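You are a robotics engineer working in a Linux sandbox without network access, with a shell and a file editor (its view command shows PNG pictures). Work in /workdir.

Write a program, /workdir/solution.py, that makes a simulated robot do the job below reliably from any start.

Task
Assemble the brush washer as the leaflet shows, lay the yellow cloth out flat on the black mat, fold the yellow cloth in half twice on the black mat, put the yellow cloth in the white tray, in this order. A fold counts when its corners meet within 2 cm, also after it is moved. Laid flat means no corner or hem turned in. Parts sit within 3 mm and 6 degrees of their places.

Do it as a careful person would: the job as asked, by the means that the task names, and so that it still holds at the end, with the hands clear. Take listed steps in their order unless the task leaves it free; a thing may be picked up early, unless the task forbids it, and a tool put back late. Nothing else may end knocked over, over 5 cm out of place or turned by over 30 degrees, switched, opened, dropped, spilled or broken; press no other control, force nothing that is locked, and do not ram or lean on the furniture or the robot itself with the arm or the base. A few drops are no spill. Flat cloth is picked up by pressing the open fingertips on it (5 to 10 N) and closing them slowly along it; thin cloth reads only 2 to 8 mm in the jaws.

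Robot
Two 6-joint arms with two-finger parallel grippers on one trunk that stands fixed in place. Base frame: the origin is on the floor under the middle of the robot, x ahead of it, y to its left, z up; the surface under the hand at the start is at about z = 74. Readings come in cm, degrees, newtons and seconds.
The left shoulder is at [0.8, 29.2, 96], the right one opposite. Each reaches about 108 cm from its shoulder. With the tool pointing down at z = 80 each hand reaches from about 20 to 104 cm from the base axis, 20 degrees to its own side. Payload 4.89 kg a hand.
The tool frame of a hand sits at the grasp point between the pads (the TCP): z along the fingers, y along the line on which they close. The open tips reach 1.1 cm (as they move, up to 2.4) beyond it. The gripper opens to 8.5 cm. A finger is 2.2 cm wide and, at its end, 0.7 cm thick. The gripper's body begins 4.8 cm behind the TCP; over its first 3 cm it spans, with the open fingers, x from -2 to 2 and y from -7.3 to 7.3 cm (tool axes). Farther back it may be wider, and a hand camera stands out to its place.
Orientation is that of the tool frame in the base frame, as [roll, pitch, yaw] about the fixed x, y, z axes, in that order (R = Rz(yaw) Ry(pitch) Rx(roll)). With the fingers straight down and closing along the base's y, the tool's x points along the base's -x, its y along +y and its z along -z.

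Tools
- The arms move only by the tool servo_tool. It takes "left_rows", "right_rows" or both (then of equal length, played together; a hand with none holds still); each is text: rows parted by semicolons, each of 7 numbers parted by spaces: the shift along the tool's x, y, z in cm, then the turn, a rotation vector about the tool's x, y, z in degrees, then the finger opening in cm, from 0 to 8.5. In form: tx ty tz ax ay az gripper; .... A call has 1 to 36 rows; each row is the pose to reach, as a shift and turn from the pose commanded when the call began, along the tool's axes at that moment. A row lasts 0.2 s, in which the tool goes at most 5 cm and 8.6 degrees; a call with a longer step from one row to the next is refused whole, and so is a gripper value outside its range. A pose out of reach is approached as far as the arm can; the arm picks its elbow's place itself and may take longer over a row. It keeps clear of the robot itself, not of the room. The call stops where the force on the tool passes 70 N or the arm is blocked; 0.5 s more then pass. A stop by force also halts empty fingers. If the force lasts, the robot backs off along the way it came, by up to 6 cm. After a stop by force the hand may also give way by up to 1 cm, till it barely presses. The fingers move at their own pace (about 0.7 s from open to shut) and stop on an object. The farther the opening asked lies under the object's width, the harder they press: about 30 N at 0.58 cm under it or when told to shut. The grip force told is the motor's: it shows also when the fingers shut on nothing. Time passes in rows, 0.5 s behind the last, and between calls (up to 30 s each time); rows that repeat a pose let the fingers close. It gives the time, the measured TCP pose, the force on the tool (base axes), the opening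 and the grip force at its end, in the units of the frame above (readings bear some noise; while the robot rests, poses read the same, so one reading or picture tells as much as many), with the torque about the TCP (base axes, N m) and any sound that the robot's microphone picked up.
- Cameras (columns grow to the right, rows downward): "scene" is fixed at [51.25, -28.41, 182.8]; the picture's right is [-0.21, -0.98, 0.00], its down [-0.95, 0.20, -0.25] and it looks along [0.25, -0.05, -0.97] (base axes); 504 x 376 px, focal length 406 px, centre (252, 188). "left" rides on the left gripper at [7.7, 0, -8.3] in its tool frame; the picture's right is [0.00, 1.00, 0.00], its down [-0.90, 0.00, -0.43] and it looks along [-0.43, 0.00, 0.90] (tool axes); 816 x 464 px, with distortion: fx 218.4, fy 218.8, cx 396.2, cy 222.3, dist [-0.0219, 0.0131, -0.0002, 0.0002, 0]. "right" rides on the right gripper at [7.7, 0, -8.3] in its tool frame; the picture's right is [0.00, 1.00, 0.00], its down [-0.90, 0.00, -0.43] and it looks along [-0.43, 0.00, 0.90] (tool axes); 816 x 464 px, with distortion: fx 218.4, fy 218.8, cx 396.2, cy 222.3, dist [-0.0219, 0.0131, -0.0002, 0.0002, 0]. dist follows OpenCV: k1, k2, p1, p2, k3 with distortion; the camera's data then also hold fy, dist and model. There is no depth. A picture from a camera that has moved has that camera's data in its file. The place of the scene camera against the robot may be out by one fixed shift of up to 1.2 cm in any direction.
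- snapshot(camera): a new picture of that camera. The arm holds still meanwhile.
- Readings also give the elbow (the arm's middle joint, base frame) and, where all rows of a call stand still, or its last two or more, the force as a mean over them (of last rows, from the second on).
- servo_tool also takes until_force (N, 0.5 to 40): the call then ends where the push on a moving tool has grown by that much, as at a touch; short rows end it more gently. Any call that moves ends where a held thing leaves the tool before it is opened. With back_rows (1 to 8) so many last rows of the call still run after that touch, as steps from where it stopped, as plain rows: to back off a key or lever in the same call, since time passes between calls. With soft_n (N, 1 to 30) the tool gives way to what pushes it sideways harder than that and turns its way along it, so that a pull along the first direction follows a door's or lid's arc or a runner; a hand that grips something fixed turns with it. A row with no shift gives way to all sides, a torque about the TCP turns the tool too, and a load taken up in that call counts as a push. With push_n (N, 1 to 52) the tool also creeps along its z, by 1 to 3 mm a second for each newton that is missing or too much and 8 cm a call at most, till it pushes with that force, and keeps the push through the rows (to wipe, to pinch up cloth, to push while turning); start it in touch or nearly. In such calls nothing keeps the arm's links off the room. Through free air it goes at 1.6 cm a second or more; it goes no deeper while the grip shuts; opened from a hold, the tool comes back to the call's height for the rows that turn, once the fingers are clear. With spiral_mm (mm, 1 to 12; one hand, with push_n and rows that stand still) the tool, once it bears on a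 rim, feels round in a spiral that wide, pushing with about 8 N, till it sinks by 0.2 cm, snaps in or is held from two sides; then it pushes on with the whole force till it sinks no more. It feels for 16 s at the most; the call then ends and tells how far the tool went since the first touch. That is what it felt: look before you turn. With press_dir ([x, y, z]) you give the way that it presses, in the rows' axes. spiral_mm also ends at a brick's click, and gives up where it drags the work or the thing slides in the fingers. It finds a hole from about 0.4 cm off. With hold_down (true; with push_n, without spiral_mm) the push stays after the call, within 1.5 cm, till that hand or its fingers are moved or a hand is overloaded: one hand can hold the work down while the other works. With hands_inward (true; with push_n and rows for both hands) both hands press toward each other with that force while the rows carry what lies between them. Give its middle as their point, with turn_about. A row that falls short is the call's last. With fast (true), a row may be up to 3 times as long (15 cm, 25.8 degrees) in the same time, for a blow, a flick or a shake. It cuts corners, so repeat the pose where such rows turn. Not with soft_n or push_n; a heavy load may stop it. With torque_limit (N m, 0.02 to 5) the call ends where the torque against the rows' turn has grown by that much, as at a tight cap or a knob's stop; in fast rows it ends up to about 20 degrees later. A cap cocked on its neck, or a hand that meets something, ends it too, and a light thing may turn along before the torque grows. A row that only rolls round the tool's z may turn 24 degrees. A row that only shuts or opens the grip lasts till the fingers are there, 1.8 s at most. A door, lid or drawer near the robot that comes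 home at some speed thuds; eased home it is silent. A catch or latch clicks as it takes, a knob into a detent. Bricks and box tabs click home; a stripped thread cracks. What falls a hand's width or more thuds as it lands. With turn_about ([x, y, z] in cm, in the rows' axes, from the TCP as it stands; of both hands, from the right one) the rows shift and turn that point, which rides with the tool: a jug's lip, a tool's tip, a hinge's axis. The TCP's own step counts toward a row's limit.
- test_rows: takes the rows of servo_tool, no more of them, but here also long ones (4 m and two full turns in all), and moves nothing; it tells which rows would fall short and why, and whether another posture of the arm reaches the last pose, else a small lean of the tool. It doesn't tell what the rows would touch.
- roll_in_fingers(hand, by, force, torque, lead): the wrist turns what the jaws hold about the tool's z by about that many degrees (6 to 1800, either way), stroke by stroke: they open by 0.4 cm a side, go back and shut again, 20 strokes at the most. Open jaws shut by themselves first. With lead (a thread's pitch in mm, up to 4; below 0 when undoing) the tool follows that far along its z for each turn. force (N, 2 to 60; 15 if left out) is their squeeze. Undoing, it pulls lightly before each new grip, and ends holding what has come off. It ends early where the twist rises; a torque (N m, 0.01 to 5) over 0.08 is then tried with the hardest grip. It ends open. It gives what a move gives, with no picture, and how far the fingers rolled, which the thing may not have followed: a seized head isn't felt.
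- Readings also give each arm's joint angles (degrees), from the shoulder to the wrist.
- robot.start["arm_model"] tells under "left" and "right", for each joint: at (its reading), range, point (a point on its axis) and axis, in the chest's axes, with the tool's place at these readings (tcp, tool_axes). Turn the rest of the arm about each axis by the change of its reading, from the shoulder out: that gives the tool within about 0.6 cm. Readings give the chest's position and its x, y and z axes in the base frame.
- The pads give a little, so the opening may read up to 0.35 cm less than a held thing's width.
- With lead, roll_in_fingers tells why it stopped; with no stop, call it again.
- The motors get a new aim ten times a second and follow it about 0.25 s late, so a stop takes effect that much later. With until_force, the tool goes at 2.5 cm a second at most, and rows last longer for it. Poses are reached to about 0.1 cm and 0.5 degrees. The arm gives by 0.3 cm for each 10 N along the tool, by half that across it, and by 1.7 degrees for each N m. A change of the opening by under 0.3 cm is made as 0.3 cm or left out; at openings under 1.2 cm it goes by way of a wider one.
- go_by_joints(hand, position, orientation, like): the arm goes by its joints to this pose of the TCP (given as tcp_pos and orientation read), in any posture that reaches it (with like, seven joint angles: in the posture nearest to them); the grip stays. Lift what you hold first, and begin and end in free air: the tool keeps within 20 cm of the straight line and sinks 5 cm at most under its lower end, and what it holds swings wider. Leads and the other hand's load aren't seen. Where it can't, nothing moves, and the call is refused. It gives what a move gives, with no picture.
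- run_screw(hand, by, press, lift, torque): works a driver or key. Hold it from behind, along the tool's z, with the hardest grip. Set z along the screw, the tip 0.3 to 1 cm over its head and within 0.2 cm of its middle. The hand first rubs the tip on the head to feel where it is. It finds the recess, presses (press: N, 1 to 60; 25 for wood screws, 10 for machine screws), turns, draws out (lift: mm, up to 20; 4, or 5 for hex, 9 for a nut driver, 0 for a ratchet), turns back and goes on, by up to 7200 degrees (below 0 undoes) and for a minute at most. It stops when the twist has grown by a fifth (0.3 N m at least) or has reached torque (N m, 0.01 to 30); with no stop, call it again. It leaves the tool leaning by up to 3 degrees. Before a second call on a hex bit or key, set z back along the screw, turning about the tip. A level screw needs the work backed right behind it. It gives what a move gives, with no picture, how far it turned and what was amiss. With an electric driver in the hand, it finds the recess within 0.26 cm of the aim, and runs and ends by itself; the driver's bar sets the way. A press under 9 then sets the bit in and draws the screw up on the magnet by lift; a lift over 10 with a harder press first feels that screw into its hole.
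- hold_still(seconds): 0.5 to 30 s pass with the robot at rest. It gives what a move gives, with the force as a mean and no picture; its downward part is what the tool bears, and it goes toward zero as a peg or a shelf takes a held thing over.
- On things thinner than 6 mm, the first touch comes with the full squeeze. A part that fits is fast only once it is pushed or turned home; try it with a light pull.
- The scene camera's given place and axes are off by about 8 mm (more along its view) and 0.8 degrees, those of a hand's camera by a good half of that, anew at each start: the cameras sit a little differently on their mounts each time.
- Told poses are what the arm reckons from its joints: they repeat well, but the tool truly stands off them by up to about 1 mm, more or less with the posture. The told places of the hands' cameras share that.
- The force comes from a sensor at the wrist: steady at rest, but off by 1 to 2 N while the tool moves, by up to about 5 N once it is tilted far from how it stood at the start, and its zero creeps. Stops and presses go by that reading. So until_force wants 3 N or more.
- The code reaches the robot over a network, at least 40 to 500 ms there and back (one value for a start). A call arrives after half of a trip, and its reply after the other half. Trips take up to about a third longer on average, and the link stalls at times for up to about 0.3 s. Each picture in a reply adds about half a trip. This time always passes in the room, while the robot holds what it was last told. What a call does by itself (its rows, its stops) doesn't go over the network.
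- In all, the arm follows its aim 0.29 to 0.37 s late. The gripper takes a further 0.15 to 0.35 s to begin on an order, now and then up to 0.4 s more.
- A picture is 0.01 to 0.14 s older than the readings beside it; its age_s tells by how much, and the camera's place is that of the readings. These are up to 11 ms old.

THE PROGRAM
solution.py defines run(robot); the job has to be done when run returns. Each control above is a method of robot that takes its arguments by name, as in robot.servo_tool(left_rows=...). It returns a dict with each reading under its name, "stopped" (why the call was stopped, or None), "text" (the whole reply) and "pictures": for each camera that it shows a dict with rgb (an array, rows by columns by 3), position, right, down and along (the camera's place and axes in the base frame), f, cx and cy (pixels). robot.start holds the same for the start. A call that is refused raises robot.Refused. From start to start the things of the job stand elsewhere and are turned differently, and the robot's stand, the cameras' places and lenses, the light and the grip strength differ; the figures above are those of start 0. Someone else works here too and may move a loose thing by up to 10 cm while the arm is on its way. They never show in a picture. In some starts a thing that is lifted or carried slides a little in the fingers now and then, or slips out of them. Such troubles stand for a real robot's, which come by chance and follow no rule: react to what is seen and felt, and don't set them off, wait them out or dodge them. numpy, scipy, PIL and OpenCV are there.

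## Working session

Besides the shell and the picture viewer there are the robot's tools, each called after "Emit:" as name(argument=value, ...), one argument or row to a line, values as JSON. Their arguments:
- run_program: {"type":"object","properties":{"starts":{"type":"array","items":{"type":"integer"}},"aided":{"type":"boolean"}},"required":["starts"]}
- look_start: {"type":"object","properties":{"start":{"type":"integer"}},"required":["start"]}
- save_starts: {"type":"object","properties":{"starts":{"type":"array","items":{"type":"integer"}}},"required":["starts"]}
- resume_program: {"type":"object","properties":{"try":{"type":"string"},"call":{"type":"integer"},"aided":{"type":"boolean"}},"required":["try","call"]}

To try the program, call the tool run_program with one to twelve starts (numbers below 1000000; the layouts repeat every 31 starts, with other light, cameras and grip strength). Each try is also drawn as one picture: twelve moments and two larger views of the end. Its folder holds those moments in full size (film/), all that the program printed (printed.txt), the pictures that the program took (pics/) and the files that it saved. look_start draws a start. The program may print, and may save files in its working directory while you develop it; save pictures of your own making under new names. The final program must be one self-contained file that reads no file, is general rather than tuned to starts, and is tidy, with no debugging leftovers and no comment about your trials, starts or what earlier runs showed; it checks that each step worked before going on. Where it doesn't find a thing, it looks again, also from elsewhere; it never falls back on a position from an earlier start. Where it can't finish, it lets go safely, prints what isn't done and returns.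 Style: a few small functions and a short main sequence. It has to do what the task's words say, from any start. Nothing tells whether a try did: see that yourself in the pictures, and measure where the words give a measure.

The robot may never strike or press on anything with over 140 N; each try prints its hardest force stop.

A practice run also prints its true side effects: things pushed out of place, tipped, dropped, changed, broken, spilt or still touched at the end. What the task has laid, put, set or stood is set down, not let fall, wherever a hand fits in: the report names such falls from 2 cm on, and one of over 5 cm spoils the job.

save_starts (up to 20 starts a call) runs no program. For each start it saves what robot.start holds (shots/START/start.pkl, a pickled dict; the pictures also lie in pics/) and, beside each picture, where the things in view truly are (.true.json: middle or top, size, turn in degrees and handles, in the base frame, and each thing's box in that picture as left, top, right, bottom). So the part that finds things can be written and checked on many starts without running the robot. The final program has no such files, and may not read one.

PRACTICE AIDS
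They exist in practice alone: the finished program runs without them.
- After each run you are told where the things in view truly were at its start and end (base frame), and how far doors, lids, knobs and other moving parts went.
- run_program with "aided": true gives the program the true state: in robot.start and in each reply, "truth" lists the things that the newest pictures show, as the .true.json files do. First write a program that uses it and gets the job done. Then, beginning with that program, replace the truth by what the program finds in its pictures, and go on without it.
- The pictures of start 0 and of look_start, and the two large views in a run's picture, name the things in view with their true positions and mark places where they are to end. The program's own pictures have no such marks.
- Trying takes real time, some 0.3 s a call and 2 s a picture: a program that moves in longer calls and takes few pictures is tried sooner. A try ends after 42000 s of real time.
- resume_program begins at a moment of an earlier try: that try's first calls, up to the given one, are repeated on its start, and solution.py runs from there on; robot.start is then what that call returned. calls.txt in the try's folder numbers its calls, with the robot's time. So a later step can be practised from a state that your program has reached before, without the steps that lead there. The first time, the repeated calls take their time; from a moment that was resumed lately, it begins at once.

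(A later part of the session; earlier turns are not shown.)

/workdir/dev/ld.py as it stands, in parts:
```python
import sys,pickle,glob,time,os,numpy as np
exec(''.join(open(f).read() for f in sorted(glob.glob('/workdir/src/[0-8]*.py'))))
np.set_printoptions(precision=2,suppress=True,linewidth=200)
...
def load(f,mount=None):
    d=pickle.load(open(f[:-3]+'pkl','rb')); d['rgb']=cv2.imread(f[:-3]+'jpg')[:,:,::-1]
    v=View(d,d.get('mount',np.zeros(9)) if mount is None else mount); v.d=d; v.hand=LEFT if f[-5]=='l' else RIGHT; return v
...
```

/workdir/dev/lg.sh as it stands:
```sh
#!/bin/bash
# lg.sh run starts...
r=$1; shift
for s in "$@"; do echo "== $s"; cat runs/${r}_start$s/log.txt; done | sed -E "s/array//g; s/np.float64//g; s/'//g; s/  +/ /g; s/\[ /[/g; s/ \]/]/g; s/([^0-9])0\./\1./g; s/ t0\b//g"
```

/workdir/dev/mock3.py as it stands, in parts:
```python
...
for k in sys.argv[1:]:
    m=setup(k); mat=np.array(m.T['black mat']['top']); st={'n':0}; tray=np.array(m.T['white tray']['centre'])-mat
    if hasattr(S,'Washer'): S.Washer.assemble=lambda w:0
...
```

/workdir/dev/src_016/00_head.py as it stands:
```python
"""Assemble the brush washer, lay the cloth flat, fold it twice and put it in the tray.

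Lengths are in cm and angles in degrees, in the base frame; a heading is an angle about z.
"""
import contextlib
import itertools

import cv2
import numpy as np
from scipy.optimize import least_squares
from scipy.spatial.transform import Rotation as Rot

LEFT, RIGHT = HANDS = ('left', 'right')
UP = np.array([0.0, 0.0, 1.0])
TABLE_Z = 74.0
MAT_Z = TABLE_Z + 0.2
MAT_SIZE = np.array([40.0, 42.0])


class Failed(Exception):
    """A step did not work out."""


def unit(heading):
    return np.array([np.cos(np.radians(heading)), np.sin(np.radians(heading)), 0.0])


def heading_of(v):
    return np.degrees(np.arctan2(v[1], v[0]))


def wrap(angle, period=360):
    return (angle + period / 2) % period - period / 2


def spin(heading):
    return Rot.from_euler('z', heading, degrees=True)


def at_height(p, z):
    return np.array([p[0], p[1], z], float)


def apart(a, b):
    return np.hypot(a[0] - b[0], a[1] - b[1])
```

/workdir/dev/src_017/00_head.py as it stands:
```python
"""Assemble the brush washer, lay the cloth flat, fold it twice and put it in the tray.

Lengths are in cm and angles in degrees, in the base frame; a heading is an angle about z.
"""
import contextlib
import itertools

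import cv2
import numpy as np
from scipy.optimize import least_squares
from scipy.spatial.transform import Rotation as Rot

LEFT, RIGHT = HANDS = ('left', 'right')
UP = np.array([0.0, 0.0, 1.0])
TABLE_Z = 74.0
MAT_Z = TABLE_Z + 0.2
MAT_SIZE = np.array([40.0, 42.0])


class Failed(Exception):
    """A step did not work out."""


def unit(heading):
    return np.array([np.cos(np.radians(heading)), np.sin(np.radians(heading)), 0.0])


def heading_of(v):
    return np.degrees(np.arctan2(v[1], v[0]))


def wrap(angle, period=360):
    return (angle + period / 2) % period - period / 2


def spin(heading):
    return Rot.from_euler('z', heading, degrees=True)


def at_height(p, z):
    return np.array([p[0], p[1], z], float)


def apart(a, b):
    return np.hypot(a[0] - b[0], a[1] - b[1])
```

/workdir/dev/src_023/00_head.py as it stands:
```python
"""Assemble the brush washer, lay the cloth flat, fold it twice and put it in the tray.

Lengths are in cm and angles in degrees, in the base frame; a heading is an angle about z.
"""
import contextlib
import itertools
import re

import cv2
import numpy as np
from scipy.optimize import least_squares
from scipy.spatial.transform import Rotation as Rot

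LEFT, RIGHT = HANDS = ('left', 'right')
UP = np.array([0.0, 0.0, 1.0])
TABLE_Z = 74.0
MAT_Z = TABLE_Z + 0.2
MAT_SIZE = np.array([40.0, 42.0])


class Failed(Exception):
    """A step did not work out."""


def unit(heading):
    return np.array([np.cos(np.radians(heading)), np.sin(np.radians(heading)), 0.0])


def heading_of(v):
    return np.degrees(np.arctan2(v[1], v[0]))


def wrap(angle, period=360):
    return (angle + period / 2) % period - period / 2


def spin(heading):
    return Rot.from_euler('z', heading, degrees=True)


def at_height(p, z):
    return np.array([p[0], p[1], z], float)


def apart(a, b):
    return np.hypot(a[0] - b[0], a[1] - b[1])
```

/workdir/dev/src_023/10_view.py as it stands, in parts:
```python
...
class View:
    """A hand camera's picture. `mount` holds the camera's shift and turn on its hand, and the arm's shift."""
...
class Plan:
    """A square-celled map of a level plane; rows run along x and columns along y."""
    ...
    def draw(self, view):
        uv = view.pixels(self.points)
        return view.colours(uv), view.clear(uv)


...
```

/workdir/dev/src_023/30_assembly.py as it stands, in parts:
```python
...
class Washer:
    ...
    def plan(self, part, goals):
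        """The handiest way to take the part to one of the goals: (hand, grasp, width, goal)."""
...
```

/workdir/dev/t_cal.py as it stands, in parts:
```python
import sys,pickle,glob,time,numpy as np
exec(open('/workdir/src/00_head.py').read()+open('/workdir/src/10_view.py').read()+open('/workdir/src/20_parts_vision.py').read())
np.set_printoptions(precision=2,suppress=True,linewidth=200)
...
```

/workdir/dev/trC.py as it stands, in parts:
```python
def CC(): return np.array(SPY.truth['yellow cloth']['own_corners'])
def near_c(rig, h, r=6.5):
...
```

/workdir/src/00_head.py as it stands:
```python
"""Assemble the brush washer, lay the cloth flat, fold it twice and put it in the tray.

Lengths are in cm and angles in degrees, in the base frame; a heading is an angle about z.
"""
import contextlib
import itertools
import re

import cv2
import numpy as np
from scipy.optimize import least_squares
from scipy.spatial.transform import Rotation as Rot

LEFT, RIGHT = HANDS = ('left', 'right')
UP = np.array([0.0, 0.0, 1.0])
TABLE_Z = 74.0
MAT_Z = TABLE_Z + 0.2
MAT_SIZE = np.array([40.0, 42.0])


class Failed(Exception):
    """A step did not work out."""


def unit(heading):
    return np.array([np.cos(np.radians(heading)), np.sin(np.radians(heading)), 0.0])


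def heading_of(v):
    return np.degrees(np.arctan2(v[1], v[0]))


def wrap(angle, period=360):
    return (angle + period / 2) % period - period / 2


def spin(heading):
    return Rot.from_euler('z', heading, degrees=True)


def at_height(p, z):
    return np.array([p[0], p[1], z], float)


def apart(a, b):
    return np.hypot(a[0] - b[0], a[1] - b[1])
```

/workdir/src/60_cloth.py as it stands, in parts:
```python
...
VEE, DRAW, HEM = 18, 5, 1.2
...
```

```bash
cd /workdir; for s in 2 3 4 6 21 25; do dev/lg.sh 028 $s | grep -v 'iron\|find_tray\|  op\|laid\|STOP' | awk '/ridge/{f=1} f||/==|HEM|Trying|not neat/' | sed -E 's/look open [0-9.]+ share//; s/^#[0-9]+ //; s/SPREAD/S/' | cut -c1-150; done
```

```text
== 2
HEM .6 (crease, tap, pat) 1.8
ridge w.40 slack 9.4
t310  .26 sides [15.2 14.7 14.4 15.] z [.5 1.4 1.4 .1] S 1.9 xy 1.7 x[1. -.3 -.7 .1] y[.4 -.2 .1 -.4]
 op crease
t321 pat 
t326  .26 sides [15.3 14.7 14.4 15.] z [.5 1.4 1.4 .1] S 1.9 xy 1.7 x[1. -.3 -.7 .1] y[.4 -.2 .1 -.4]
 op tap
tap moved x[.2 1.5 1.5 .7] y[. . -.2 .1] tipz .16
t342  .25 sides [14.9 14.9 14.9 13.9] z [.2 1.4 1.4 .2] S 1.4 xy .8 x[.2 .2 -.2 -.2] y[.5 -.2 -. -.2]
 op pat
t353 pat 
t356  .25 sides [14.9 14.8 15. 14.] z [.4 1.2 1.2 .3] S 1.0 xy .7 x[.2 .2 -.2 -.2] y[.4 -.2 -. -.1]
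t388 pinch_once r w.24 (.35:-.0)
Trying again: the fingers did not catch every layer
t396 put_down 
t399  .25 sides [15.3 14.3 14.2 14.7] z [.4 1.3 1.2 .3] S 1.2 xy .8 x[.3 .2 -.3 -.2] y[.4 -.4 -.1 -.1]
t432 pinch_once r w.35 (.35:-.3)
t451  .25 sides [16.1 14.7 14.5 14.9] z [.8 1.4 1.3 .6] S 1.7 xy 1.6 x[.2 .1 -.3 -.1] y[.9 -.6 -.6 .4]
== 3
HEM .6 (tap, crease, pat) 1.8
ridge w.43 slack 9.7
t242  .25 sides [14.8 14.8 14.5 14.7] z [.3 2. 1.2 .1] S 2.0 xy 1.5 x[.9 -.1 -.6 -.3] y[.3 . .1 -.6]
 op tap
tap moved x[.2 1.3 1.1 .9] y[.1 . -.4 .] tipz .09
t258  .25 sides [14.8 14.7 14.9 14.5] z [.1 2.3 1.6 .1] S 2.4 xy 1.1 x[.2 .4 -.3 -.2] y[.5 .1 -.2 -.5]
 op crease
t267 pat 
t271  .25 sides [14.8 14.7 14.8 14.7] z [.2 2.3 1.6 .1] S 2.3 xy 1.0 x[.3 .3 -.3 -.2] y[.5 .2 -.1 -.4]
 op pat
t280 pat 
t283  .25 sides [14.8 14.7 14.8 14.7] z [.2 1.8 1. .1] S 1.8 xy .9 x[.4 .2 -.4 -.3] y[.2 .2 -.2 -.3]
t311 pinch_once r w.28 (.35:-.4)
Trying again: the fingers did not catch every layer
t317 put_down 
t320  .25 sides [15. 14.5 14.3 14.8] z [.2 1.7 .9 .1] S 1.8 xy 1.0 x[.5 .3 -.3 -.4] y[.3 . -.1 -.2]
t349 pinch_once r w.31 (.35:-.3)
t366  .26 sides [16.6 14.7 14.7 15.1] z [.6 1.8 .9 .9] S 2.6 xy 2.4 x[.1 .6 -.6 -.2] y[1.2 -1. -1.1 .8]
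== 4
HEM .6 (crease, tap, pat) 2.6
ridge w.44 slack 9.2
t290  .26 sides [15.5 14.7 14.4 14.9] z [.4 2.1 .7 .1] S 2.2 xy 1.9 x[.9 -. -.9 .2] y[.5 -.5 -.1 .1]
 op crease
t301 pat 
t305  .26 sides [15.5 14.7 14.4 15.] z [.4 2.1 .8 .1] S 2.1 xy 1.9 x[.8 . -1. .1] y[.5 -.5 -.1 .1]
 op tap
tap moved x[1. 1.6 1.6 1.5] y[-.1 -.1 -.2 -.1] tipz .12
t322  .26 sides [15.2 14.7 14.6 14.9] z [.2 2.4 .8 .2] S 2.4 xy 1.4 x[.4 .2 -.8 .2] y[.5 -.5 -.2 .1]
 op pat
t332 pat 
t336  .26 sides [15.2 14.7 14.6 14.9] z [.2 2.1 .8 .2] S 2.1 xy 1.4 x[.5 .2 -.8 .2] y[.5 -.4 -.1 .1]
t367 pinch_once r w.40 (.35:-.2)
t385  .26 sides [15.5 14.6 14.4 15.1] z [.6 2.3 1.2 .5] S 2.1 xy 1.6 x[.3 .3 -.8 .1] y[.8 -.5 -.4 .2]
== 6
HEM .6 (tap, crease, pat) 2.6
ridge w.43 slack 9.6
t240  .26 sides [15. 14.8 14.6 14.9] z [.1 2.3 .6 .1] S 2.4 xy 1.6 x[.8 .2 -.7 -.4] y[.5 -.3 .3 -.6]
 op tap
tap moved x[.2 .2 .7 1.] y[-.1 -.1 -.1 .] tipz .11
t258  .26 sides [15.1 14.7 14.7 14.9] z [.3 2.9 .6 .1] S 2.8 xy 1.1 x[.5 -.1 -.5 .1] y[.5 -.3 .3 -.5]
 op crease
t268 pat 
t272  .26 sides [15. 14.7 14.7 15.] z [.3 2.9 .6 .1] S 2.8 xy 1.1 x[.5 -. -.5 .1] y[.5 -.3 .4 -.5]
 op pat
t282 pat 
t285  .26 sides [15. 14.7 14.7 15.] z [.1 1.9 .1 .1] S 2.0 xy 1.3 x[.7 . -.4 -.3] y[.3 -.1 .2 -.5]
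t315 pinch_once r w.32 (.35:.4)
t333  .25 sides [15.4 14.7 14. 15.1] z [.4 2.1 .7 .3] S 1.9 xy 1.2 x[.5 .4 -.5 -.3] y[.5 -.2 . -.4]
== 21
HEM 1.8 (crease, tap, pat) 1.8
ridge w.44 slack 7.8
t284  .26 sides [15.7 14.9 14.5 14.8] z [.1 2.1 .9 .1] S 2.5 xy 1.9 x[.7 -.1 -.8 .1] y[.8 -.5 -.4 -.1]
 op crease
t295 pat 
t300  .26 sides [15.7 14.8 14.5 14.9] z [.1 2.1 .9 .1] S 2.5 xy 1.9 x[.7 -.1 -.8 .1] y[.8 -.5 -.4 -.1]
 op tap
tap moved x[.3 .9 .9 .4] y[.1 -.2 .2 .2] tipz .05
t317  .26 sides [15.5 14.8 14.6 14.9] z [.1 2.9 .8 .1] S 3.2 xy 1.6 x[.4 .2 -.5 -.1] y[.9 -.7 -.2 .1]
 op pat
t327 pat 
t331  .26 sides [15.5 14.8 14.6 14.8] z [.1 1.7 .7 .1] S 2.0 xy 1.8 x[.8 .1 -.6 -.1] y[.7 -.3 -.4 .1]
t363 pinch_once r w.44 (.35:.3)
t383  .27 sides [16.3 14.7 14.8 15.3] z [.3 1.9 1. .5] S 2.5 xy 2.2 x[.3 .3 -.3 -.2] y[1.2 -.7 -.9 .5]
== 25
HEM 1.8 (crease, tap, pat) 2.6
ridge w.49 slack 7.8
t334  .26 sides [15.3 14.8 14.7 15.2] z [.6 .1 2.3 .8] S 2.3 xy .9 x[. .5 -.2 -.3] y[-. .2 .2 -.3]
 op crease
t345 pat 
t349  .26 sides [15.3 14.9 14.7 15.2] z [.6 .1 2.3 .8] S 2.3 xy .9 x[-. .5 -.1 -.3] y[-. .2 .2 -.3]
 op tap
tap moved x[1.5 1.1 1.5 1.4] y[.1 . .1 -.5] tipz .13
t366  .26 sides [15.2 14.9 14.8 15.1] z [.8 .1 2.8 .9] S 2.7 xy 1.1 x[.1 .2 . -.3] y[.2 .2 .3 -.8]
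 op pat
t375 pat 
t378  .26 sides [15.3 14.9 14.8 15.2] z [.6 .1 2.5 .9] S 2.4 xy 1.1 x[.1 .3 -. -.3] y[.1 .2 .4 -.7]
t406 pinch_once r w.49 (.35:-.2)
t423  .26 sides [14.9 15. 14.4 15.1] z [1. .3 2.7 1.1] S 2.4 xy 1.1 x[. .2 .2 -.4] y[.2 .3 .2 -.6]
```

```bash
cd /workdir; for s in 10 13 24; do dev/lg.sh 028 $s | grep -v 'iron\|find_tray\|  op\|laid\|STOP.*left the tool\| pat\|put_down\|FAILED' | sed -E 's/look open//; s/SPREAD/S/; s/ true \[[^]]*\]//; s/pinch_once/P/; s/ \([-0-9.:]+\)//g; s/PAIRS.*//' | cut -c1-140 | head -34; done
```

```text
== 10
#24 t60  .31 share .32 z [.1 .1 .1 .1]
#33 t79 P l w.28 c3[-.1 -. .1]
#45 t98 P r w.28 c2[-.2 .1 -.1]
#52 t122 spread 
#54 t128  .96 share .98 sides [29.5 29.1 28.2 30.] miss [.2 .4 1.1 1.4] z [.1 .4 2. 1.2] [0 1 2 3]
#63 t145 P l w.16 c0[.2 . .] | r w.32 c3[.3 -.1 1.8]
#71 t168 spread 
#73 t172  .97 share 1.00 sides [29.5 29.5 29.7 29.8] miss [.4 .6 2.1 .7] z [.5 2.1 1.7 .1] [1 2 3 0]
#90 t213  .97 share .97 sides [29.7 27. 29.7 29.3] miss [.4 -.2 .7 .5] z [.5 .9 1.6 .1] [1 2 3 0]
#101 t235 P l w.24 c1[.3 . .9] | r w.20 c0[.2 -.1 .]
#109 t257 spread 
#111 t262  .99 share 1.01 sides [29.9 29.5 29. 29.9] miss [-.1 1.4 .4 1.4] z [.8 2.7 .2 .7] [2 3 0 1]
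#123 t289  .94 share .92 sides [29.3 27.7 28. 27.6] miss [1.4 .9 -.1 .1] z [3.7 1.7 .1 .1] [2 3 0 1]
#134 t312 P l w.16 c2[-.2 -.1 1.]
Trying again: a move was refused: row 1 steps farther than a row can; nothing moved
#153 t343  .95 share .92 sides [29.1 27.6 28.3 27.4] miss [1. .7 -. .2] z [3. 1.6 .1 .3] [2 3 0 1]
#164 t366 P l w.12 c2[1.4 -.1 .6]
#177 t386 P l w.16 c2[1.8 -. 3.6]
#187 t402 P r w.00 c1[.1 -1.3 -.4]
#197 t416 P r w.00 c1[. -1.3 -.5]
Trying again: a move was refused: row 1 steps farther than a row can; nothing moved
#217 t447  .98 share .94 sides [29.5 27.4 29.3 27.8] miss [.2 .5 -. .4] z [1.9 1.6 .1 .3] [2 3 0 1]
#228 t465 P l w.16 c2[1.1 -.1 .4] | r w.00 c1[.1 -1.3 -.2]
#240 t480 P r w.00 c1[-.3 -3. -1.5]
#250 t493 P r w.00 c1[-.2 -1.3 -.3]
Trying again: the cloth could not be pinched up
#263 t526  .35 share .30 z [-8.3 .3 2.1 .2]
#271 t540 P r w.24
#276 t548 fetch 
#278 t550  .29 share .29 z [1.3 1.1 2. 3.]
#285 t563 P r w.28
#290 t571 fetch 
CAPPED
== 13
#24 t58  .33 share .33 z [.1 .1 .1 .1]
#31 t72 P r w.25 c3[-.1 .1 .1]
#36 t79 fetch 
#38 t82  .42 share .42 z [.1 .1 .1 .7]
#46 t96 P l w.25 c3[.2 -. 1.3] | r w.15 c2[.3 .1 -.]
#54 t119 spread 
#56 t124  1.00 share 1.01 sides [29.4 29.6 29.6 29.9] miss [.2 .3 .8 1.6] z [.1 1.1 1.6 1.1] [0 1 2 3]
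#68 t152  1.00 share 1.02 sides [29.4 29.6 29.7 29.6] miss [.2 .3 -.2 .6] z [.1 1.1 .9 .1] [0 1 2 3]
#79 t178 P l w.28 | r w.28
#89 t196  .50 share .52 sides [29.6 14.7 29.6 15.] z [1.5 1.3 .1 .9] 
#96 t211 P r w.35
#103 ridge w.47 slack 7.8
#111 t249  .27 share .27 sides [16.8 15. 14.6 14.4] z [.1 1.4 .2 .2] S 3.3 xy 3.1 x[-.8 1.6 -.3 -.4] y[-.4 1. .9 -1.4]
 op tap
#115 tap moved x[1.3 1.2 1.3 1.3] y[-.1 .1 . -.6] tipz .10
#117 t265  .27 share .26 sides [16.7 15.2 14.8 13.9] z [.1 1.7 .3 .2] S 3.9 xy 3.6 x[-.8 1.5 -.3 -.4] y[-.4 1.2 1. -1.9]
 op crease
#122 t280  .27 share .26 sides [16.7 15.1 14.8 13.9] z [.1 1.7 .3 .2] S 3.9 xy 3.6 x[-.8 1.5 -.3 -.4] y[-.4 1.2 1. -1.9]
#127 t293  .27 share .27 sides [16.8 15.1 14.8 14.1] z [.1 1.2 .1 .2] S 3.7 xy 3.5 x[-.9 1.4 -.5 -.1] y[-.4 1.3 1.1 -1.9]
The fold is not neat; the cloth is opened again.
#134 t306 P r w.28 c1[-1.4 .2 -.] c2[1.2 2.8 -.5] c3[1.3 2.5 -1.3] c0[1.2 3.9 -1.5]
#145 t331  .95 share .95 sides [28.4 29.8 29.3 28.2] miss [1.9 .4 3.3 .3] z [.8 .1 2. -.1] [3 2 1 0]
#153 t346 P r w.25
#158 t354 fetch 
#160 t357  .79 share .78 z [-.1 2. .1 1.]
#169 t376 P l w.33 c3[-. .1 .8]
Trying again: a hand fell short of its pose
#182 t409  .55 share .51 z [.1 -7.9 .1 .8]
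#193 t430 P l w.40
#204 t448 P r w.33 c0[3.3 3.7 -1.5]
#211 t469 spread 
#213 t474  .54 share .55 z [1. 1.6 .2 .5]
#221 t488 P r w.28 c2[.8 -5.2 -1.7]
== 24
#24 t55  .33 share .35 z [.4 .1 .1 .2]
#31 t67 P r w.20 c3[.1 -.1 .]
#36 t74 fetch 
#38 t77  .45 share .45 z [.4 .1 .1 .7]
#47 t91 P l w.23 c3[.1 -.2 .7] | r w.16 c2[.5 -.1 -.1]
#55 t111 spread 
#57 t116  .99 share 1.01 sides [29.5 29.3 29.3 30.3] miss [.2 .4 .5 1.7] z [.2 .8 1.3 1.] [0 1 2 3]
#64 t130  .99 share 1.02 sides [29.6 29.2 29.9 30.] miss [.1 .3 .7 .9] z [.2 .8 1.2 .1] [0 1 2 3]
#71 t144  .99 share 1.04 sides [29.3 29.7 30.2 30.] miss [.1 .2 -.2 .8] z [.2 .8 .8 .1] [0 1 2 3]
#79 t162 P l w.23 | r w.29
#89 t180  .50 share .52 sides [30.2 15.1 29.4 14.7] z [1.4 1.2 .1 .9] 
#99 t200 P r w.43
#106 ridge w1.15 slack 7.6
#114 t240  .28 share .27 sides [17.5 14.3 14.4 16.] z [.1 1.6 .1 .2] S 4.2 xy 4.0 x[1.7 -1.3 -1.7 1.4] y[1.4 -1.2 -.8 .4]
 op tap
#118 tap moved x[. .2 .7 .] y[. -.2 . -.1] tipz .24
#120 t255  .28 share .28 sides [17.3 14.5 14.6 15.9] z [.1 2.2 .1 .3] S 4.5 xy 4.0 x[1.5 -1.3 -1.2 1.2] y[1.5 -1.3 -.7 .4]
 op crease
#125 t269  .28 share .28 sides [17.5 14.3 14.4 16.2] z [.1 2.2 .1 .3] S 4.5 xy 4.0 x[1.5 -1.3 -1.3 1.2] y[1.5 -1.3 -.7 .4]
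#130 t281  .28 share .27 sides [17.3 14.4 14.5 16.1] z [.1 1.6 .1 .3] S 4.2 xy 4.0 x[1.6 -1.4 -1.6 1.3] y[1.4 -1.2 -.9 .5]
The fold is not neat; the cloth is opened again.
#138 t295 P r w.40 c1[.6 .9 -.6] c2[-.2 1.2 -1.4] c3[-1.6 1.4 -.7] c0[-2.5 2.5 -1.]
#150 t319  .35 share .31 z [.1 1.1 2.6 2.5]
#158 t332 P r w.20 c0[-.3 -.1 -.2]
#163 t339 fetch 
#165 t342  .37 share .37 z [.4 1.2 2.6 2.]
#173 t358 P l w.23 c0[1.1 -.1 .2]
#184 t375 P r w.29
#191 t393 spread 
#193 t397  .33 share .34 z [1.1 .5 .1 .2]
#201 t410 P r w.29 c1[.3 1.1 -1.2] c2[-.2 1.9 -1.3] c3[1.1 -3.4 -1.5]
#212 t434  .83 share .86 sides [22.7 28.3 29.8 30.9] miss [-.1 1.4 .4 4.1] z [.4 2.1 .1 .5] [0 3 2 1]
 STOP #223 stopped in row 2 (left hand): the force on the tool passed its limit at 89 N (the readings are from after the 
```

```bash
cd /workdir; for s in 14 20 30; do dev/lg.sh 028 $s | grep -v 'iron\|find_tray\|  op\|laid\|STOP.*left the tool\| pat\|put_down\|FAILED' | sed -E 's/look open//; s/SPREAD/S/; s/ true \[[^]]*\]//; s/pinch_once/P/; s/ \([-0-9.:]+\)//g; s/PAIRS.*//' | cut -c1-125 | head -36; done
```

```text
== 14
#24 t56  .29 share .29 z [.1 .1 .1 .2]
#33 t71 P r w.20 c3[.1 .3 .7]
#38 t79 fetch 
#40 t82  .37 share .38 z [.1 2.4 .1 .9]
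#50 t102 P l w.24 c3[.5 -. 1.]
#59 t116 P r w.20 c2[-.7 -.4 -.7]
#66 t139 spread 
#68 t144  .95 share .98 sides [29. 29.4 29.2 29.] miss [.2 .4 .3 1.7] z [.1 1.1 .6 1.] [0 1 2 3]
#75 t159  1.00 share 1.02 sides [29.5 29.1 29.9 30.] miss [.3 .4 .6 .8] z [.1 1. .1 .1] [0 1 2 3]
#82 t174  1.00 share 1.02 sides [29.4 29. 30. 30.3] miss [.2 .3 .2 1.1] z [.1 1. .1 .1] [0 1 2 3]
#89 t189  1.00 share 1.01 sides [29.5 28. 30.1 30.3] miss [.2 .3 . 1.] z [.1 1. .1 .1] [0 1 2 3]
#100 t209 P l w.16 c0[.1 -. -.1] | r w.24 c3[.1 -.2 .1]
#108 t231 spread 
#110 t235  .99 share 1.02 sides [29.6 29.8 29.7 29.5] miss [.3 .2 2.2 .4] z [1. .1 .1 .1] [1 2 3 0]
#117 t250  1.00 share 1.02 sides [29.5 29.9 30.1 29.3] miss [.2 .2 2.9 .4] z [1. .1 .1 .1] [1 2 3 0]
#124 t264  1.00 share .98 sides [29.8 28.6 29.8 28.3] miss [.4 .4 1.9 -.] z [1. .1 .1 .1] [1 2 3 0]
#132 t278 P r w.20 c1[-.6 .2 1.5]
#137 t285 fetch 
#139 t289  1.00 share 1.03 sides [30. 29.7 29.8 29.8] miss [.4 .1 1.5 .6] z [1.6 .1 .1 .1] [1 2 3 0]
#151 t316  .99 share 1.01 sides [29.8 29. 30. 29.6] miss [.5 .2 1.8 .7] z [1.5 .1 .1 .1] [1 2 3 0]
#161 t333 P r w.20 c1[. .3 1.6]
#166 t340 fetch 
#168 t343  1.00 share 1.02 sides [30. 29.2 29.7 29.7] miss [.7 .2 1.4 .5] z [1.2 .1 .1 .1] [1 2 3 0]
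#175 t358  .99 share 1.01 sides [29.6 29.6 29.3 29.4] miss [-.1 .2 1.5 .5] z [1.1 .1 .1 .] [1 2 3 0]
 STOP #184 stopped in row 2 (right hand): the force on the tool passed its limit at 84 N (the readings are from after the
#185 t375 P r w.28
#190 t382 fetch 
#192 t385  .83 share .85 z [-.1 -.1 .1 .1]
#202 t404 P l w.00 c1[-.1 -.8 -2.3]
#215 t424 P l w.00 c1[-1.7 1.2 -1.5]
#228 t443 P l w.16 c1[-3.9 1.6 -.6]
#239 t461 P r w.24 c0[-.1 -.1 .]
#246 t486 spread 
#248 t490  .97 share 1.00 sides [29.9 29.9 29.4 28.9] miss [.3 1.5 .7 2.7] z [.1 .2 .1 .1] [2 3 0 1]
#265 t530  .98 share .97 sides [29.6 29.6 29.6 27.] miss [.4 .9 . .7] z [-.1 .1 .1 .1] [2 3 0 1]
== 20
#24 t58  .31 share .33 z [.1 .1 .1 .3]
#31 t72 P r w.25 c3[.2 . .8]
#36 t80 fetch 
#38 t84  .45 share .45 z [.1 3.1 .1 .8]
#49 t102 P l w.25 c3[.4 -.2 1.2] | r w.15 c2[.5 -.1 -.1]
#57 t124 spread 
#59 t129  .98 share 1.01 sides [29.4 29.2 29.9 29.8] miss [-. .3 1.5 1.9] z [2.3 .8 1.3 1.1] [0 1 2 3]
#71 t157  1.00 share 1.02 sides [29.4 29.6 29.7 29.7] miss [-.2 .4 -.4 .7] z [2.3 .8 1.1 .2] [0 1 2 3]
#81 t180 P l w.25 | r w.28
#91 t199  .49 share .51 sides [29.7 14.8 29.5 14.9] z [2.8 1.1 .1 2.1] 
#99 t218 P r w.28
Trying again: the fingers did not catch every layer
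#106 t228  .47 share .48 sides [29.7 14.6 26.5 14.3] z [3.7 1.3 .1 2.6] 
#117 t246 P r w.28
Trying again: the fingers did not catch every layer
#124 t256  .47 share .48 sides [29.7 14.8 26.3 14.7] z [3.7 1.3 .1 2.6] 
#131 t273 P r w.40
#138 ridge w.80 slack 7.9
#146 t312  .28 share .28 sides [15.9 14.2 15.3 16.8] z [3.1 2.9 1.3 2.8] S 5.1 xy 4.8 x[2.3 -1.5 -2.5 1.6] y[.1 -.9 .4 .5]
 op tap
#150 tap moved x[. .7 1.8 .1] y[.1 -.5 -.2 -.2] tipz .19
#152 t329  .27 share .27 sides [16.3 14.5 15.1 15.3] z [3.1 3.4 .6 2.9] S 3.9 xy 3.5 x[1.7 -1.4 -1.3 1.1] y[.4 -1.2 .4 .5]
 op crease
#157 t344  .27 share .27 sides [16.4 14.4 15.1 15.4] z [3.1 3.4 .6 2.9] S 3.9 xy 3.5 x[1.7 -1.4 -1.3 1.1] y[.4 -1.2 .4 .5]
#162 t356  .27 share .27 sides [15.4 14. 15.6 16.3] z [2.4 1.7 .1 2.6] S 3.0 xy 2.9 x[1.2 -1.5 -.7 .9] y[.4 -.6 -.1 .4]
The fold is not neat; the cloth is opened again.
#169 t369 P r w.28 c1[-. .4 -.2] c3[-3. 2.6 .6] c0[-2.9 2.8 .5] c2[-1.3 3.5 -1.5]
#180 t395  .63 share .64 z [.1 1.6 .1 1.]
#189 t413 P l w.20 c0[2.6 -4.9 -1.7]
#200 t432 P r w.25 c1[1.8 .6 .3]
#207 t453 spread 
#209 t457  .82 share .85 z [.1 1. .1 1.6]
#219 t478 P l w.25 c3[.7 .2 1.2]
#229 t496 P r w.25 c0[. 4.8 -1.7]
#236 t517 spread 
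== 30
#24 t56  .26 share .27 z [.1 .1 .1 .2]
#31 t68 P r w.23 c3[.3 -. .5]
#36 t75 fetch 
#38 t78  .33 share .33 z [.1 2.2 .4 .6]
#48 t96 P l w.36 c3[1.3 -.1 .9]
#60 t113 P r w.82 c2[1.1 -.3 .3]
#67 t132 spread 
#69 t138  .73 share .75 z [.5 1. 1.9 1.3]
#80 t158 P l w.17 c0[.1 .1 .3] | r w.23 c3[-.1 .1 2.]
#88 t180 spread 
#90 t184  .99 share 1.01 sides [29.7 29.4 29.7 29.5] miss [.2 .2 2. -.2] z [.9 .8 2.1 1.] [1 2 3 0]
Trying again: stopped in row 4 (right hand): the held thing left the tool; the commanded pose is now the measured one
#97 t198  .99 share .92 sides [29.9 25.8 29.8 27.5] miss [.5 .3 .6 .3] z [.9 .8 .7 .9] [1 2 3 0]
#105 t212 P r w.23 c1[-.4 -.1 1.5]
#110 t218 fetch 
#112 t222  .98 share 1.01 sides [30.2 29.2 29.6 29.4] miss [.6 .3 1.7 -.2] z [1.3 .8 2.7 .7] [1 2 3 0]
Trying again: stopped in row 4 (right hand): the held thing left the tool; the commanded pose is now the measured one
#119 t236  .98 share 1.00 sides [29.5 29.6 29.3 29.3] miss [-.3 .2 2.1 -.2] z [1.2 .7 2.7 .7] [1 2 3 0]
#126 t250  .96 share 1.00 sides [29.6 28.8 29.7 29.] miss [.1 .2 1. -.2] z [1.2 .8 2.3 .7] [1 2 3 0]
#136 t272 P l w.23 | r w.00
Trying again: the fingers did not catch every layer
#144 t283  .91 share .94 sides [30. 27.9 29.8 26.2] miss [.2 .4 1.5 -.3] z [1.1 .8 2.5 .7] [1 2 3 0]
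#155 t302 P l w.23 c1[-.4 . 1.5] | r w.17 c0[-.1 .1 1.3]
#163 t323 spread 
#165 t327  .98 share 1.01 sides [29.6 29.3 29.4 29.8] miss [.1 1.7 . .2] z [.7 2.5 1.2 1.5] [2 3 0 1]
#172 t342  .98 share .94 sides [28.6 27.7 29. 28.1] miss [.2 . .4 .3] z [.4 1.8 .8 1.4] [2 3 0 1]
#180 t355 P r w.23
#185 t362 fetch 
#187 t364  .81 share .83 z [.7 1.3 .8 2.5]
#197 t384 P l w.20 c2[.6 .1 .2]
#206 t399 P r w.20 c1[1.5 . 1.7]
#213 t423 spread 
#215 t427  .98 share 1.01 sides [29.5 30. 29. 29.4] miss [1.2 .5 .4 -.6] z [2.4 .7 1.2 1.5] [3 0 1 2]
#222 t441  .99 share 1.02 sides [29.8 29.9 29.4 29.5] miss [.2 .6 .4 -.3] z [1.2 .6 1.2 .9] [3 0 1 2]
#229 t456  1.00 share 1.02 sides [30. 29.8 29.2 29.3] miss [.2 -.1 .3 -.5] z [1.4 .5 1.2 .9] [3 0 1 2]
```

```bash
cd /workdir; cat dev/pics.py; for s in 3 2 21 4 6 25; do ls runs/028_start$s/*.jpg | tail -9 | xargs -n1 basename | tr '\n' ' '; echo; done; nproc
```

```text
import sys,glob,cv2,numpy as np,os
# pics.py cols file-globs... ; crop rows 60..330, cols 230..560 (env C=x0,x1,y0,y1, K=scale)
x0,x1,y0,y1=map(int,os.environ.get('C','250,550,90,330').split(',')); K=float(os.environ.get('K',1)); ims=[]
for g in sys.argv[2:]:
    last=g.endswith('$'); fs=sorted(glob.glob(g.rstrip('$')))
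    for f in fs[-1:] if last else fs:
        im=cv2.resize(cv2.imread(f)[y0:y1,x0:x1],None,fx=K,fy=K,interpolation=cv2.INTER_CUBIC if K>1 else cv2.INTER_AREA); cv2.putText(im,f.split('start')[1][:-4],(3,12),0,0.4,(0,255,0),1); ims.append(im)
c=int(sys.argv[1])
while len(ims)%c: ims.append(ims[0]*0)
cv2.imwrite('viz/a.png',np.vstack([np.hstack(ims[k:k+c]) for k in range(0,len(ims),c)]))
043_up_r.jpg 044_look_r.jpg 045_findtray_r.jpg 046_findtray_r.jpg 047_findtray_r.jpg 048_pinch_r.jpg 049_up_r.jpg 050_laid_r.jpg 051_look_r.jpg 
043_up_r.jpg 044_look_r.jpg 045_findtray_r.jpg 046_findtray_r.jpg 047_findtray_r.jpg 048_pinch_r.jpg 049_up_r.jpg 050_laid_r.jpg 051_look_r.jpg 
037_look_r.jpg 038_look_r.jpg 039_findtray_r.jpg 040_findtray_r.jpg 041_findtray_r.jpg 042_pinch_r.jpg 043_up_r.jpg 044_laid_r.jpg 045_look_r.jpg 
037_look_r.jpg 038_look_r.jpg 039_findtray_r.jpg 040_findtray_r.jpg 041_findtray_r.jpg 042_pinch_r.jpg 043_up_r.jpg 044_laid_r.jpg 045_look_r.jpg 
034_look_r.jpg 035_look_r.jpg 036_findtray_r.jpg 037_findtray_r.jpg 038_findtray_r.jpg 039_pinch_r.jpg 040_up_r.jpg 041_laid_r.jpg 042_look_r.jpg 
046_look_r.jpg 047_look_r.jpg 048_findtray_r.jpg 049_findtray_r.jpg 050_findtray_r.jpg 051_pinch_r.jpg 052_up_r.jpg 053_laid_r.jpg 054_look_r.jpg 
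2
```

```bash
cd /workdir
C=310,490,150,300 K=1.4 python3 dev/pics.py 6 'runs/028_start3/*up_r.jpg$' 'runs/028_start2/*up_r.jpg$' 'runs/028_start21/*up_r.jpg$' 'runs/028_start4/*up_r.jpg$' 'runs/028_start6/*up_r.jpg$' 'runs/028_start25/*up_r.jpg$' 'runs/028_start3/*laid_r.jpg$' 'runs/028_start2/*laid_r.jpg$' 'runs/028_start21/*laid_r.jpg$' 'runs/028_start4/*laid_r.jpg$' 'runs/028_start6/*laid_r.jpg$' 'runs/028_start25/*laid_r.jpg$' 'runs/028_start3/*look_r.jpg$' 'runs/028_start2/*look_r.jpg$' 'runs/028_start21/*look_r.jpg$' 'runs/028_start4/*look_r.jpg$' 'runs/028_start6/*look_r.jpg$' 'runs/028_start25/*look_r.jpg$'
```

```text
(no output)
```

View /workdir/viz/a.png

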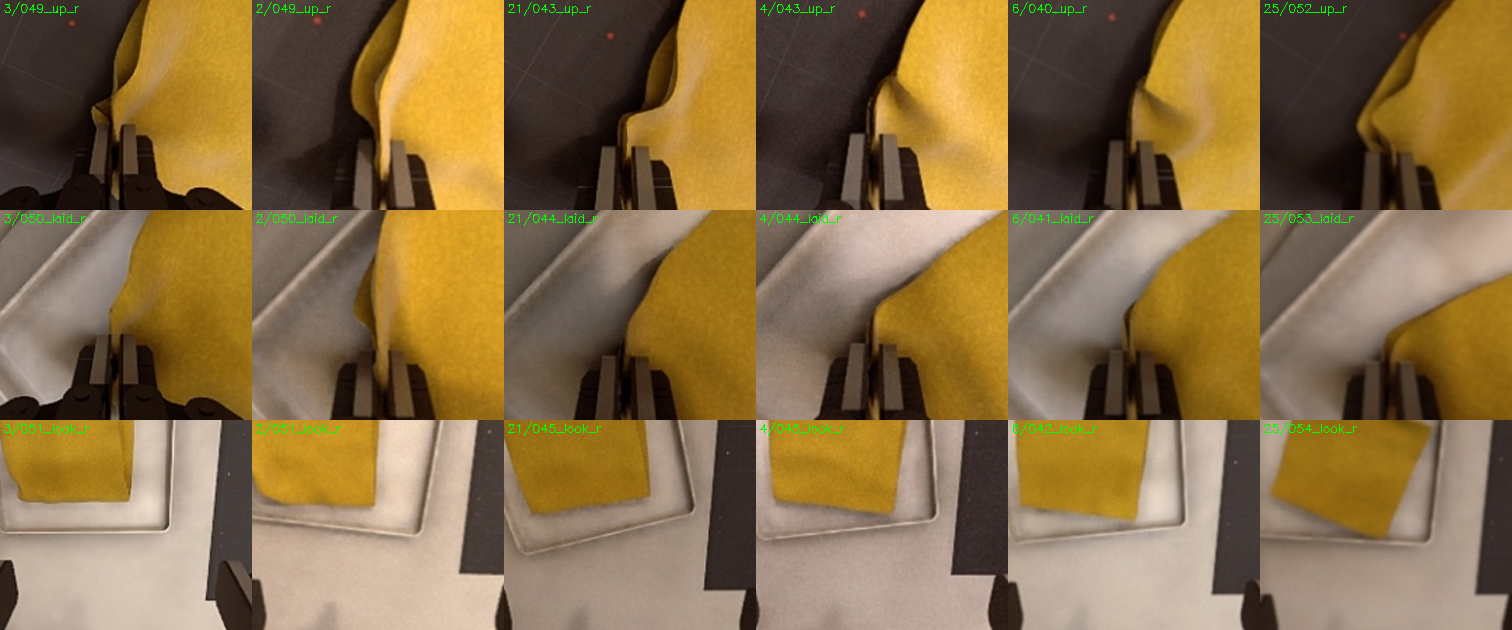

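```bash
cd /workdir; cat > dev/plan.py <<'E'
# plan.py cols run_start:call ... ; top views (x up, y left) of the looks at these calls
import sys,glob,pickle,cv2,numpy as np
exec(''.join(open('/workdir/src/'+f).read() for f in ('00_head.py','10_view.py')))
ims=[]
for a in sys.argv[2:]:
    r,cs=a.split(':'); r=r.replace('_','_start'); D={}
    for f in sorted(glob.glob('runs/%s/*look_r.pkl'%r)): d=pickle.load(open(f,'rb')); D[d['call']]=(f,d)
    for c in cs.split(','):
        f,d=D[min(D,key=lambda k:abs(k-int(c)))]; d['rgb']=cv2.imread(f[:-3]+'jpg')[:,:,::-1]; m=np.array(d['truth']['black mat']['centre'])
        P=Plan(m[:2]+(-24,-18),m[:2]+(18,24),74.3,0.14); im=np.ascontiguousarray(P.draw(View(d,d['mount']))[0][::-1,::-1,::-1].clip(0,255).astype(np.uint8))
        for k,p in enumerate(d['cloth']['own_corners']):
            i,j=(np.array(p[:2])-P.low)/P.cell; cv2.circle(im,(int(im.shape[1]-j),int(im.shape[0]-i)),2,(0,0,255),-1)
        cv2.putText(im,'%s #%s'%(r[9:],d['call']),(3,12),0,0.4,(0,255,0),1); ims.append(im[:300,:300])
c=int(sys.argv[1])
while len(ims)%c: ims.append(ims[0]*0)
cv2.imwrite('viz/a.png',np.vstack([np.hstack(ims[k:k+c]) for k in range(0,len(ims),c)]))
E
python3 dev/plan.py 5 028_10:54,73,90,111,123 028_30:90,97,112,119,126 028_14:68,75,89,110,117; dev/lg.sh 028 30 | sed -n '/^#90/,/^#97/p' | cut -c1-160;  dev/lg.sh 028 10 | sed -n '/^#73/,/^#90/p' | cut -c1-120
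```

```text
#90 t184 look open .99 share 1.01 sides [29.7 29.4 29.7 29.5] miss [.2 .2 2. -.2] true [.5 .2 3. .4] z [.9 .8 2.1 1.] [1 2 3 0]
 STOP #95 stopped in row 4 (right hand): the held thing left the tool; the commanded pose is now the measured one
#95 t195 iron FAILED stopped in row 4 (right hand): the held thing left the tool; the commanded pose is now the measured one
Trying again: stopped in row 4 (right hand): the held thing left the tool; the commanded pose is now the measured one
#95 t195 put_down 
#97 t198 look open .99 share .92 sides [29.9 25.8 29.8 27.5] miss [.5 .3 .6 .3] true [.7 .2 -.6 -.9] z [.9 .8 .7 .9] [1 2 3 0]
#73 t172 look open .97 share 1.00 sides [29.5 29.5 29.7 29.8] miss [.4 .6 2.1 .7] true [.4 1.3 2.9 1.] z [.5 2.1 1.7 .1]
#78 t184 iron 
#83 t197 iron 
#88 t210 iron 
#90 t213 look open .97 share .97 sides [29.7 27. 29.7 29.3] miss [.4 -.2 .7 .5] true [.4 -.1 .4 .6] z [.5 .9 1.6 .1] [1 Traceback (most recent call last):
  File "/workdir/dev/plan.py", line 9, in <module>
    f,d=D[min(D,key=lambda k:abs(k-int(c)))]; d['rgb']=cv2.imread(f[:-3]+'jpg')[:,:,::-1]; m=np.array(d['truth']['black mat']['centre'])
                                                                                                      ~~~~~~~~~~^^^^^^^^^^^^^
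KeyError: 'black mat'
```

View /workdir/viz/a.png

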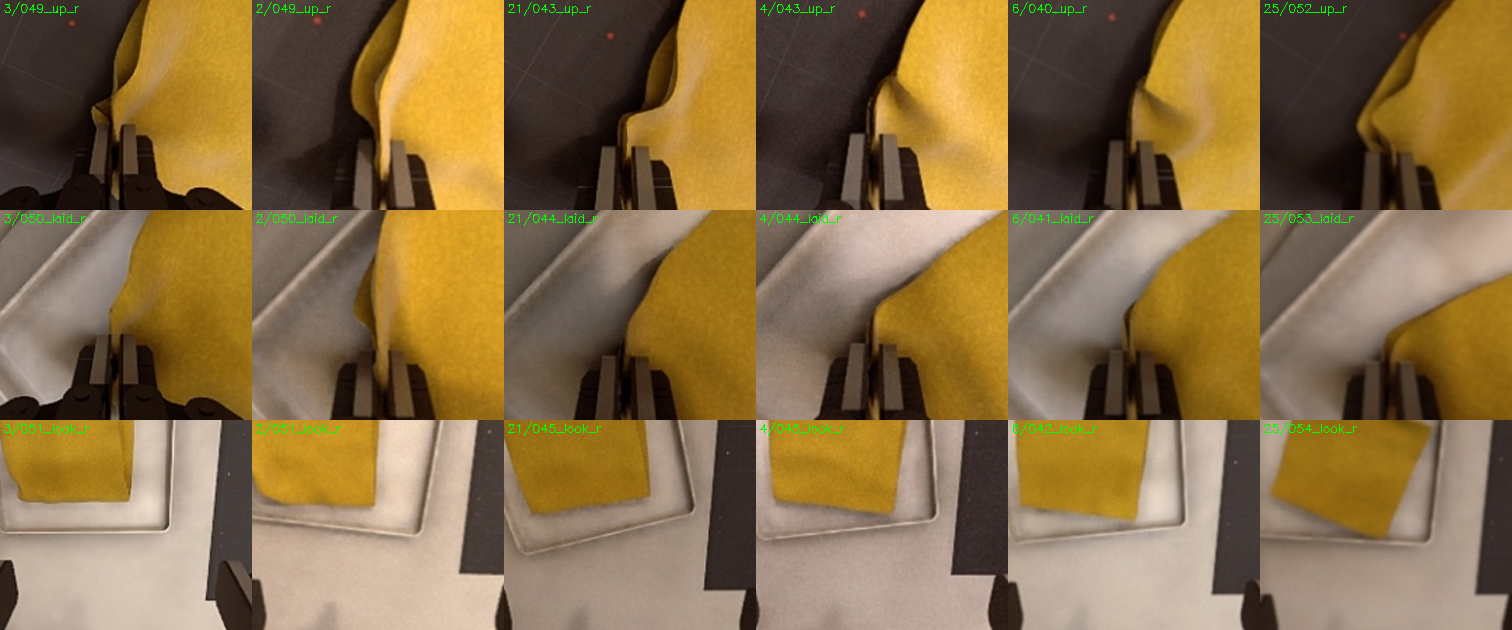

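```bash
cd /workdir; sed -i "s/m=np.array(d\['truth'\]\['black mat'\]\['centre'\])/m=np.array([83.8 if r.endswith('t23') else 78.8,-37.7 if int(r[9:]) in (14,19,22,30) else -32.7,0])/" dev/plan.py; python3 dev/plan.py 5 028_10:54,73,90,111,123 028_30:90,97,112,119,126 028_14:68,75,89,110,117 && echo ok
```

```text
ok
```

View /workdir/viz/a.png

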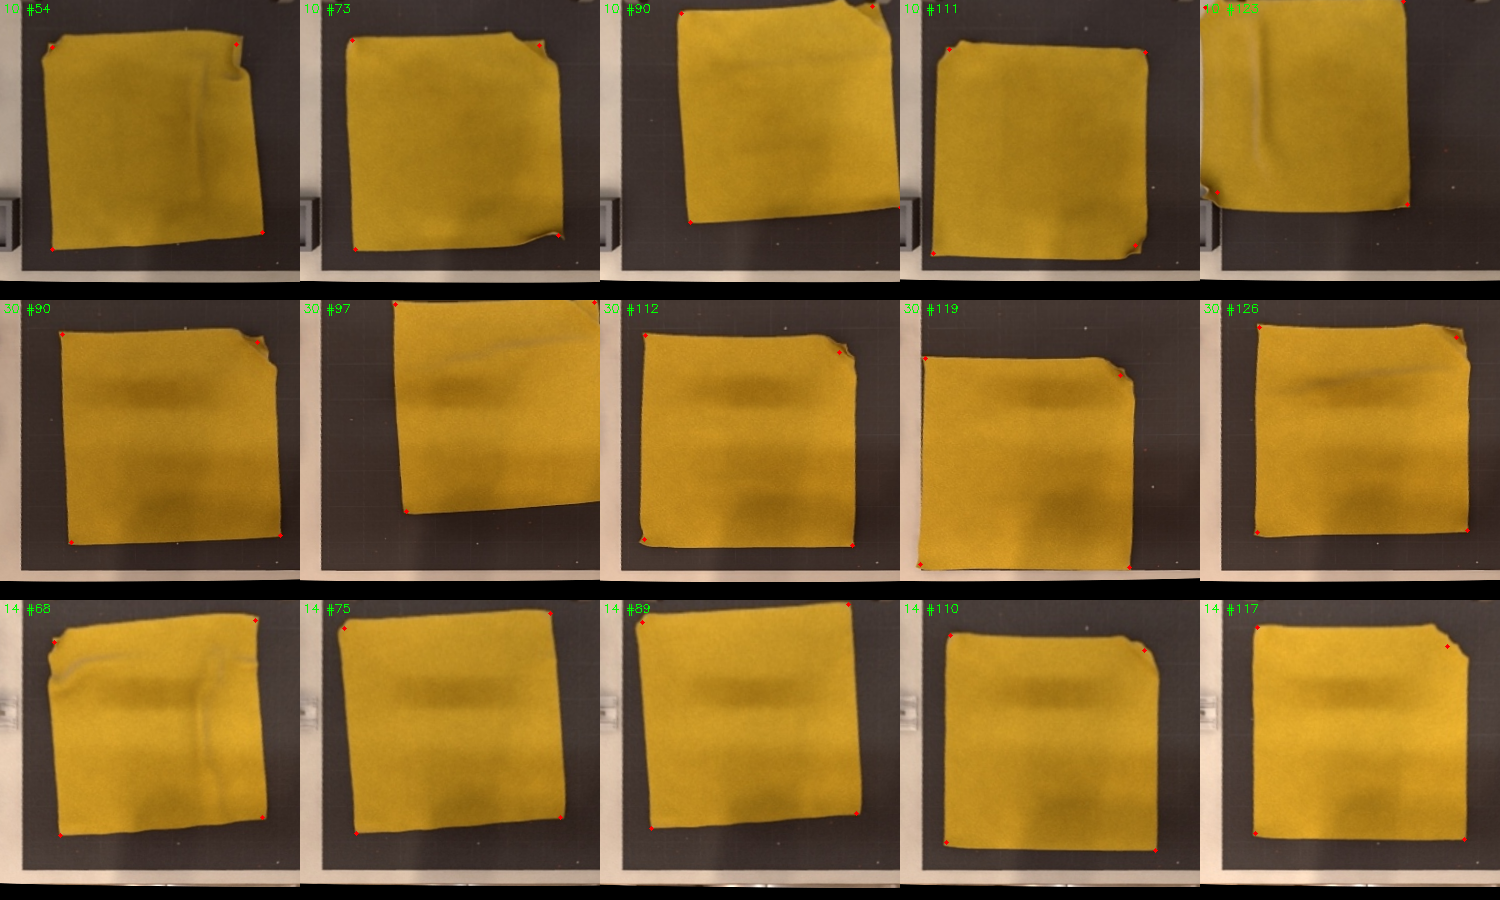

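```bash
cd /workdir
C=290,510,110,290 K=1.1 python3 dev/pics.py 6 'runs/028_start13/*f2_l.jpg' 'runs/028_start20/*f2_l.jpg' 'runs/028_start24/*f2_l.jpg' 'runs/028_start2/*f2_l.jpg' 'runs/028_start3/*f2_l.jpg' 'runs/028_start21/*f2_l.jpg' 'runs/028_start13/*ridge_l.jpg' 'runs/028_start20/*ridge_l.jpg' 'runs/028_start24/*ridge_l.jpg' 'runs/028_start2/*ridge_l.jpg' 'runs/028_start3/*ridge_l.jpg' 'runs/028_start21/*ridge_l.jpg' && echo ok
```

```text
ok
```

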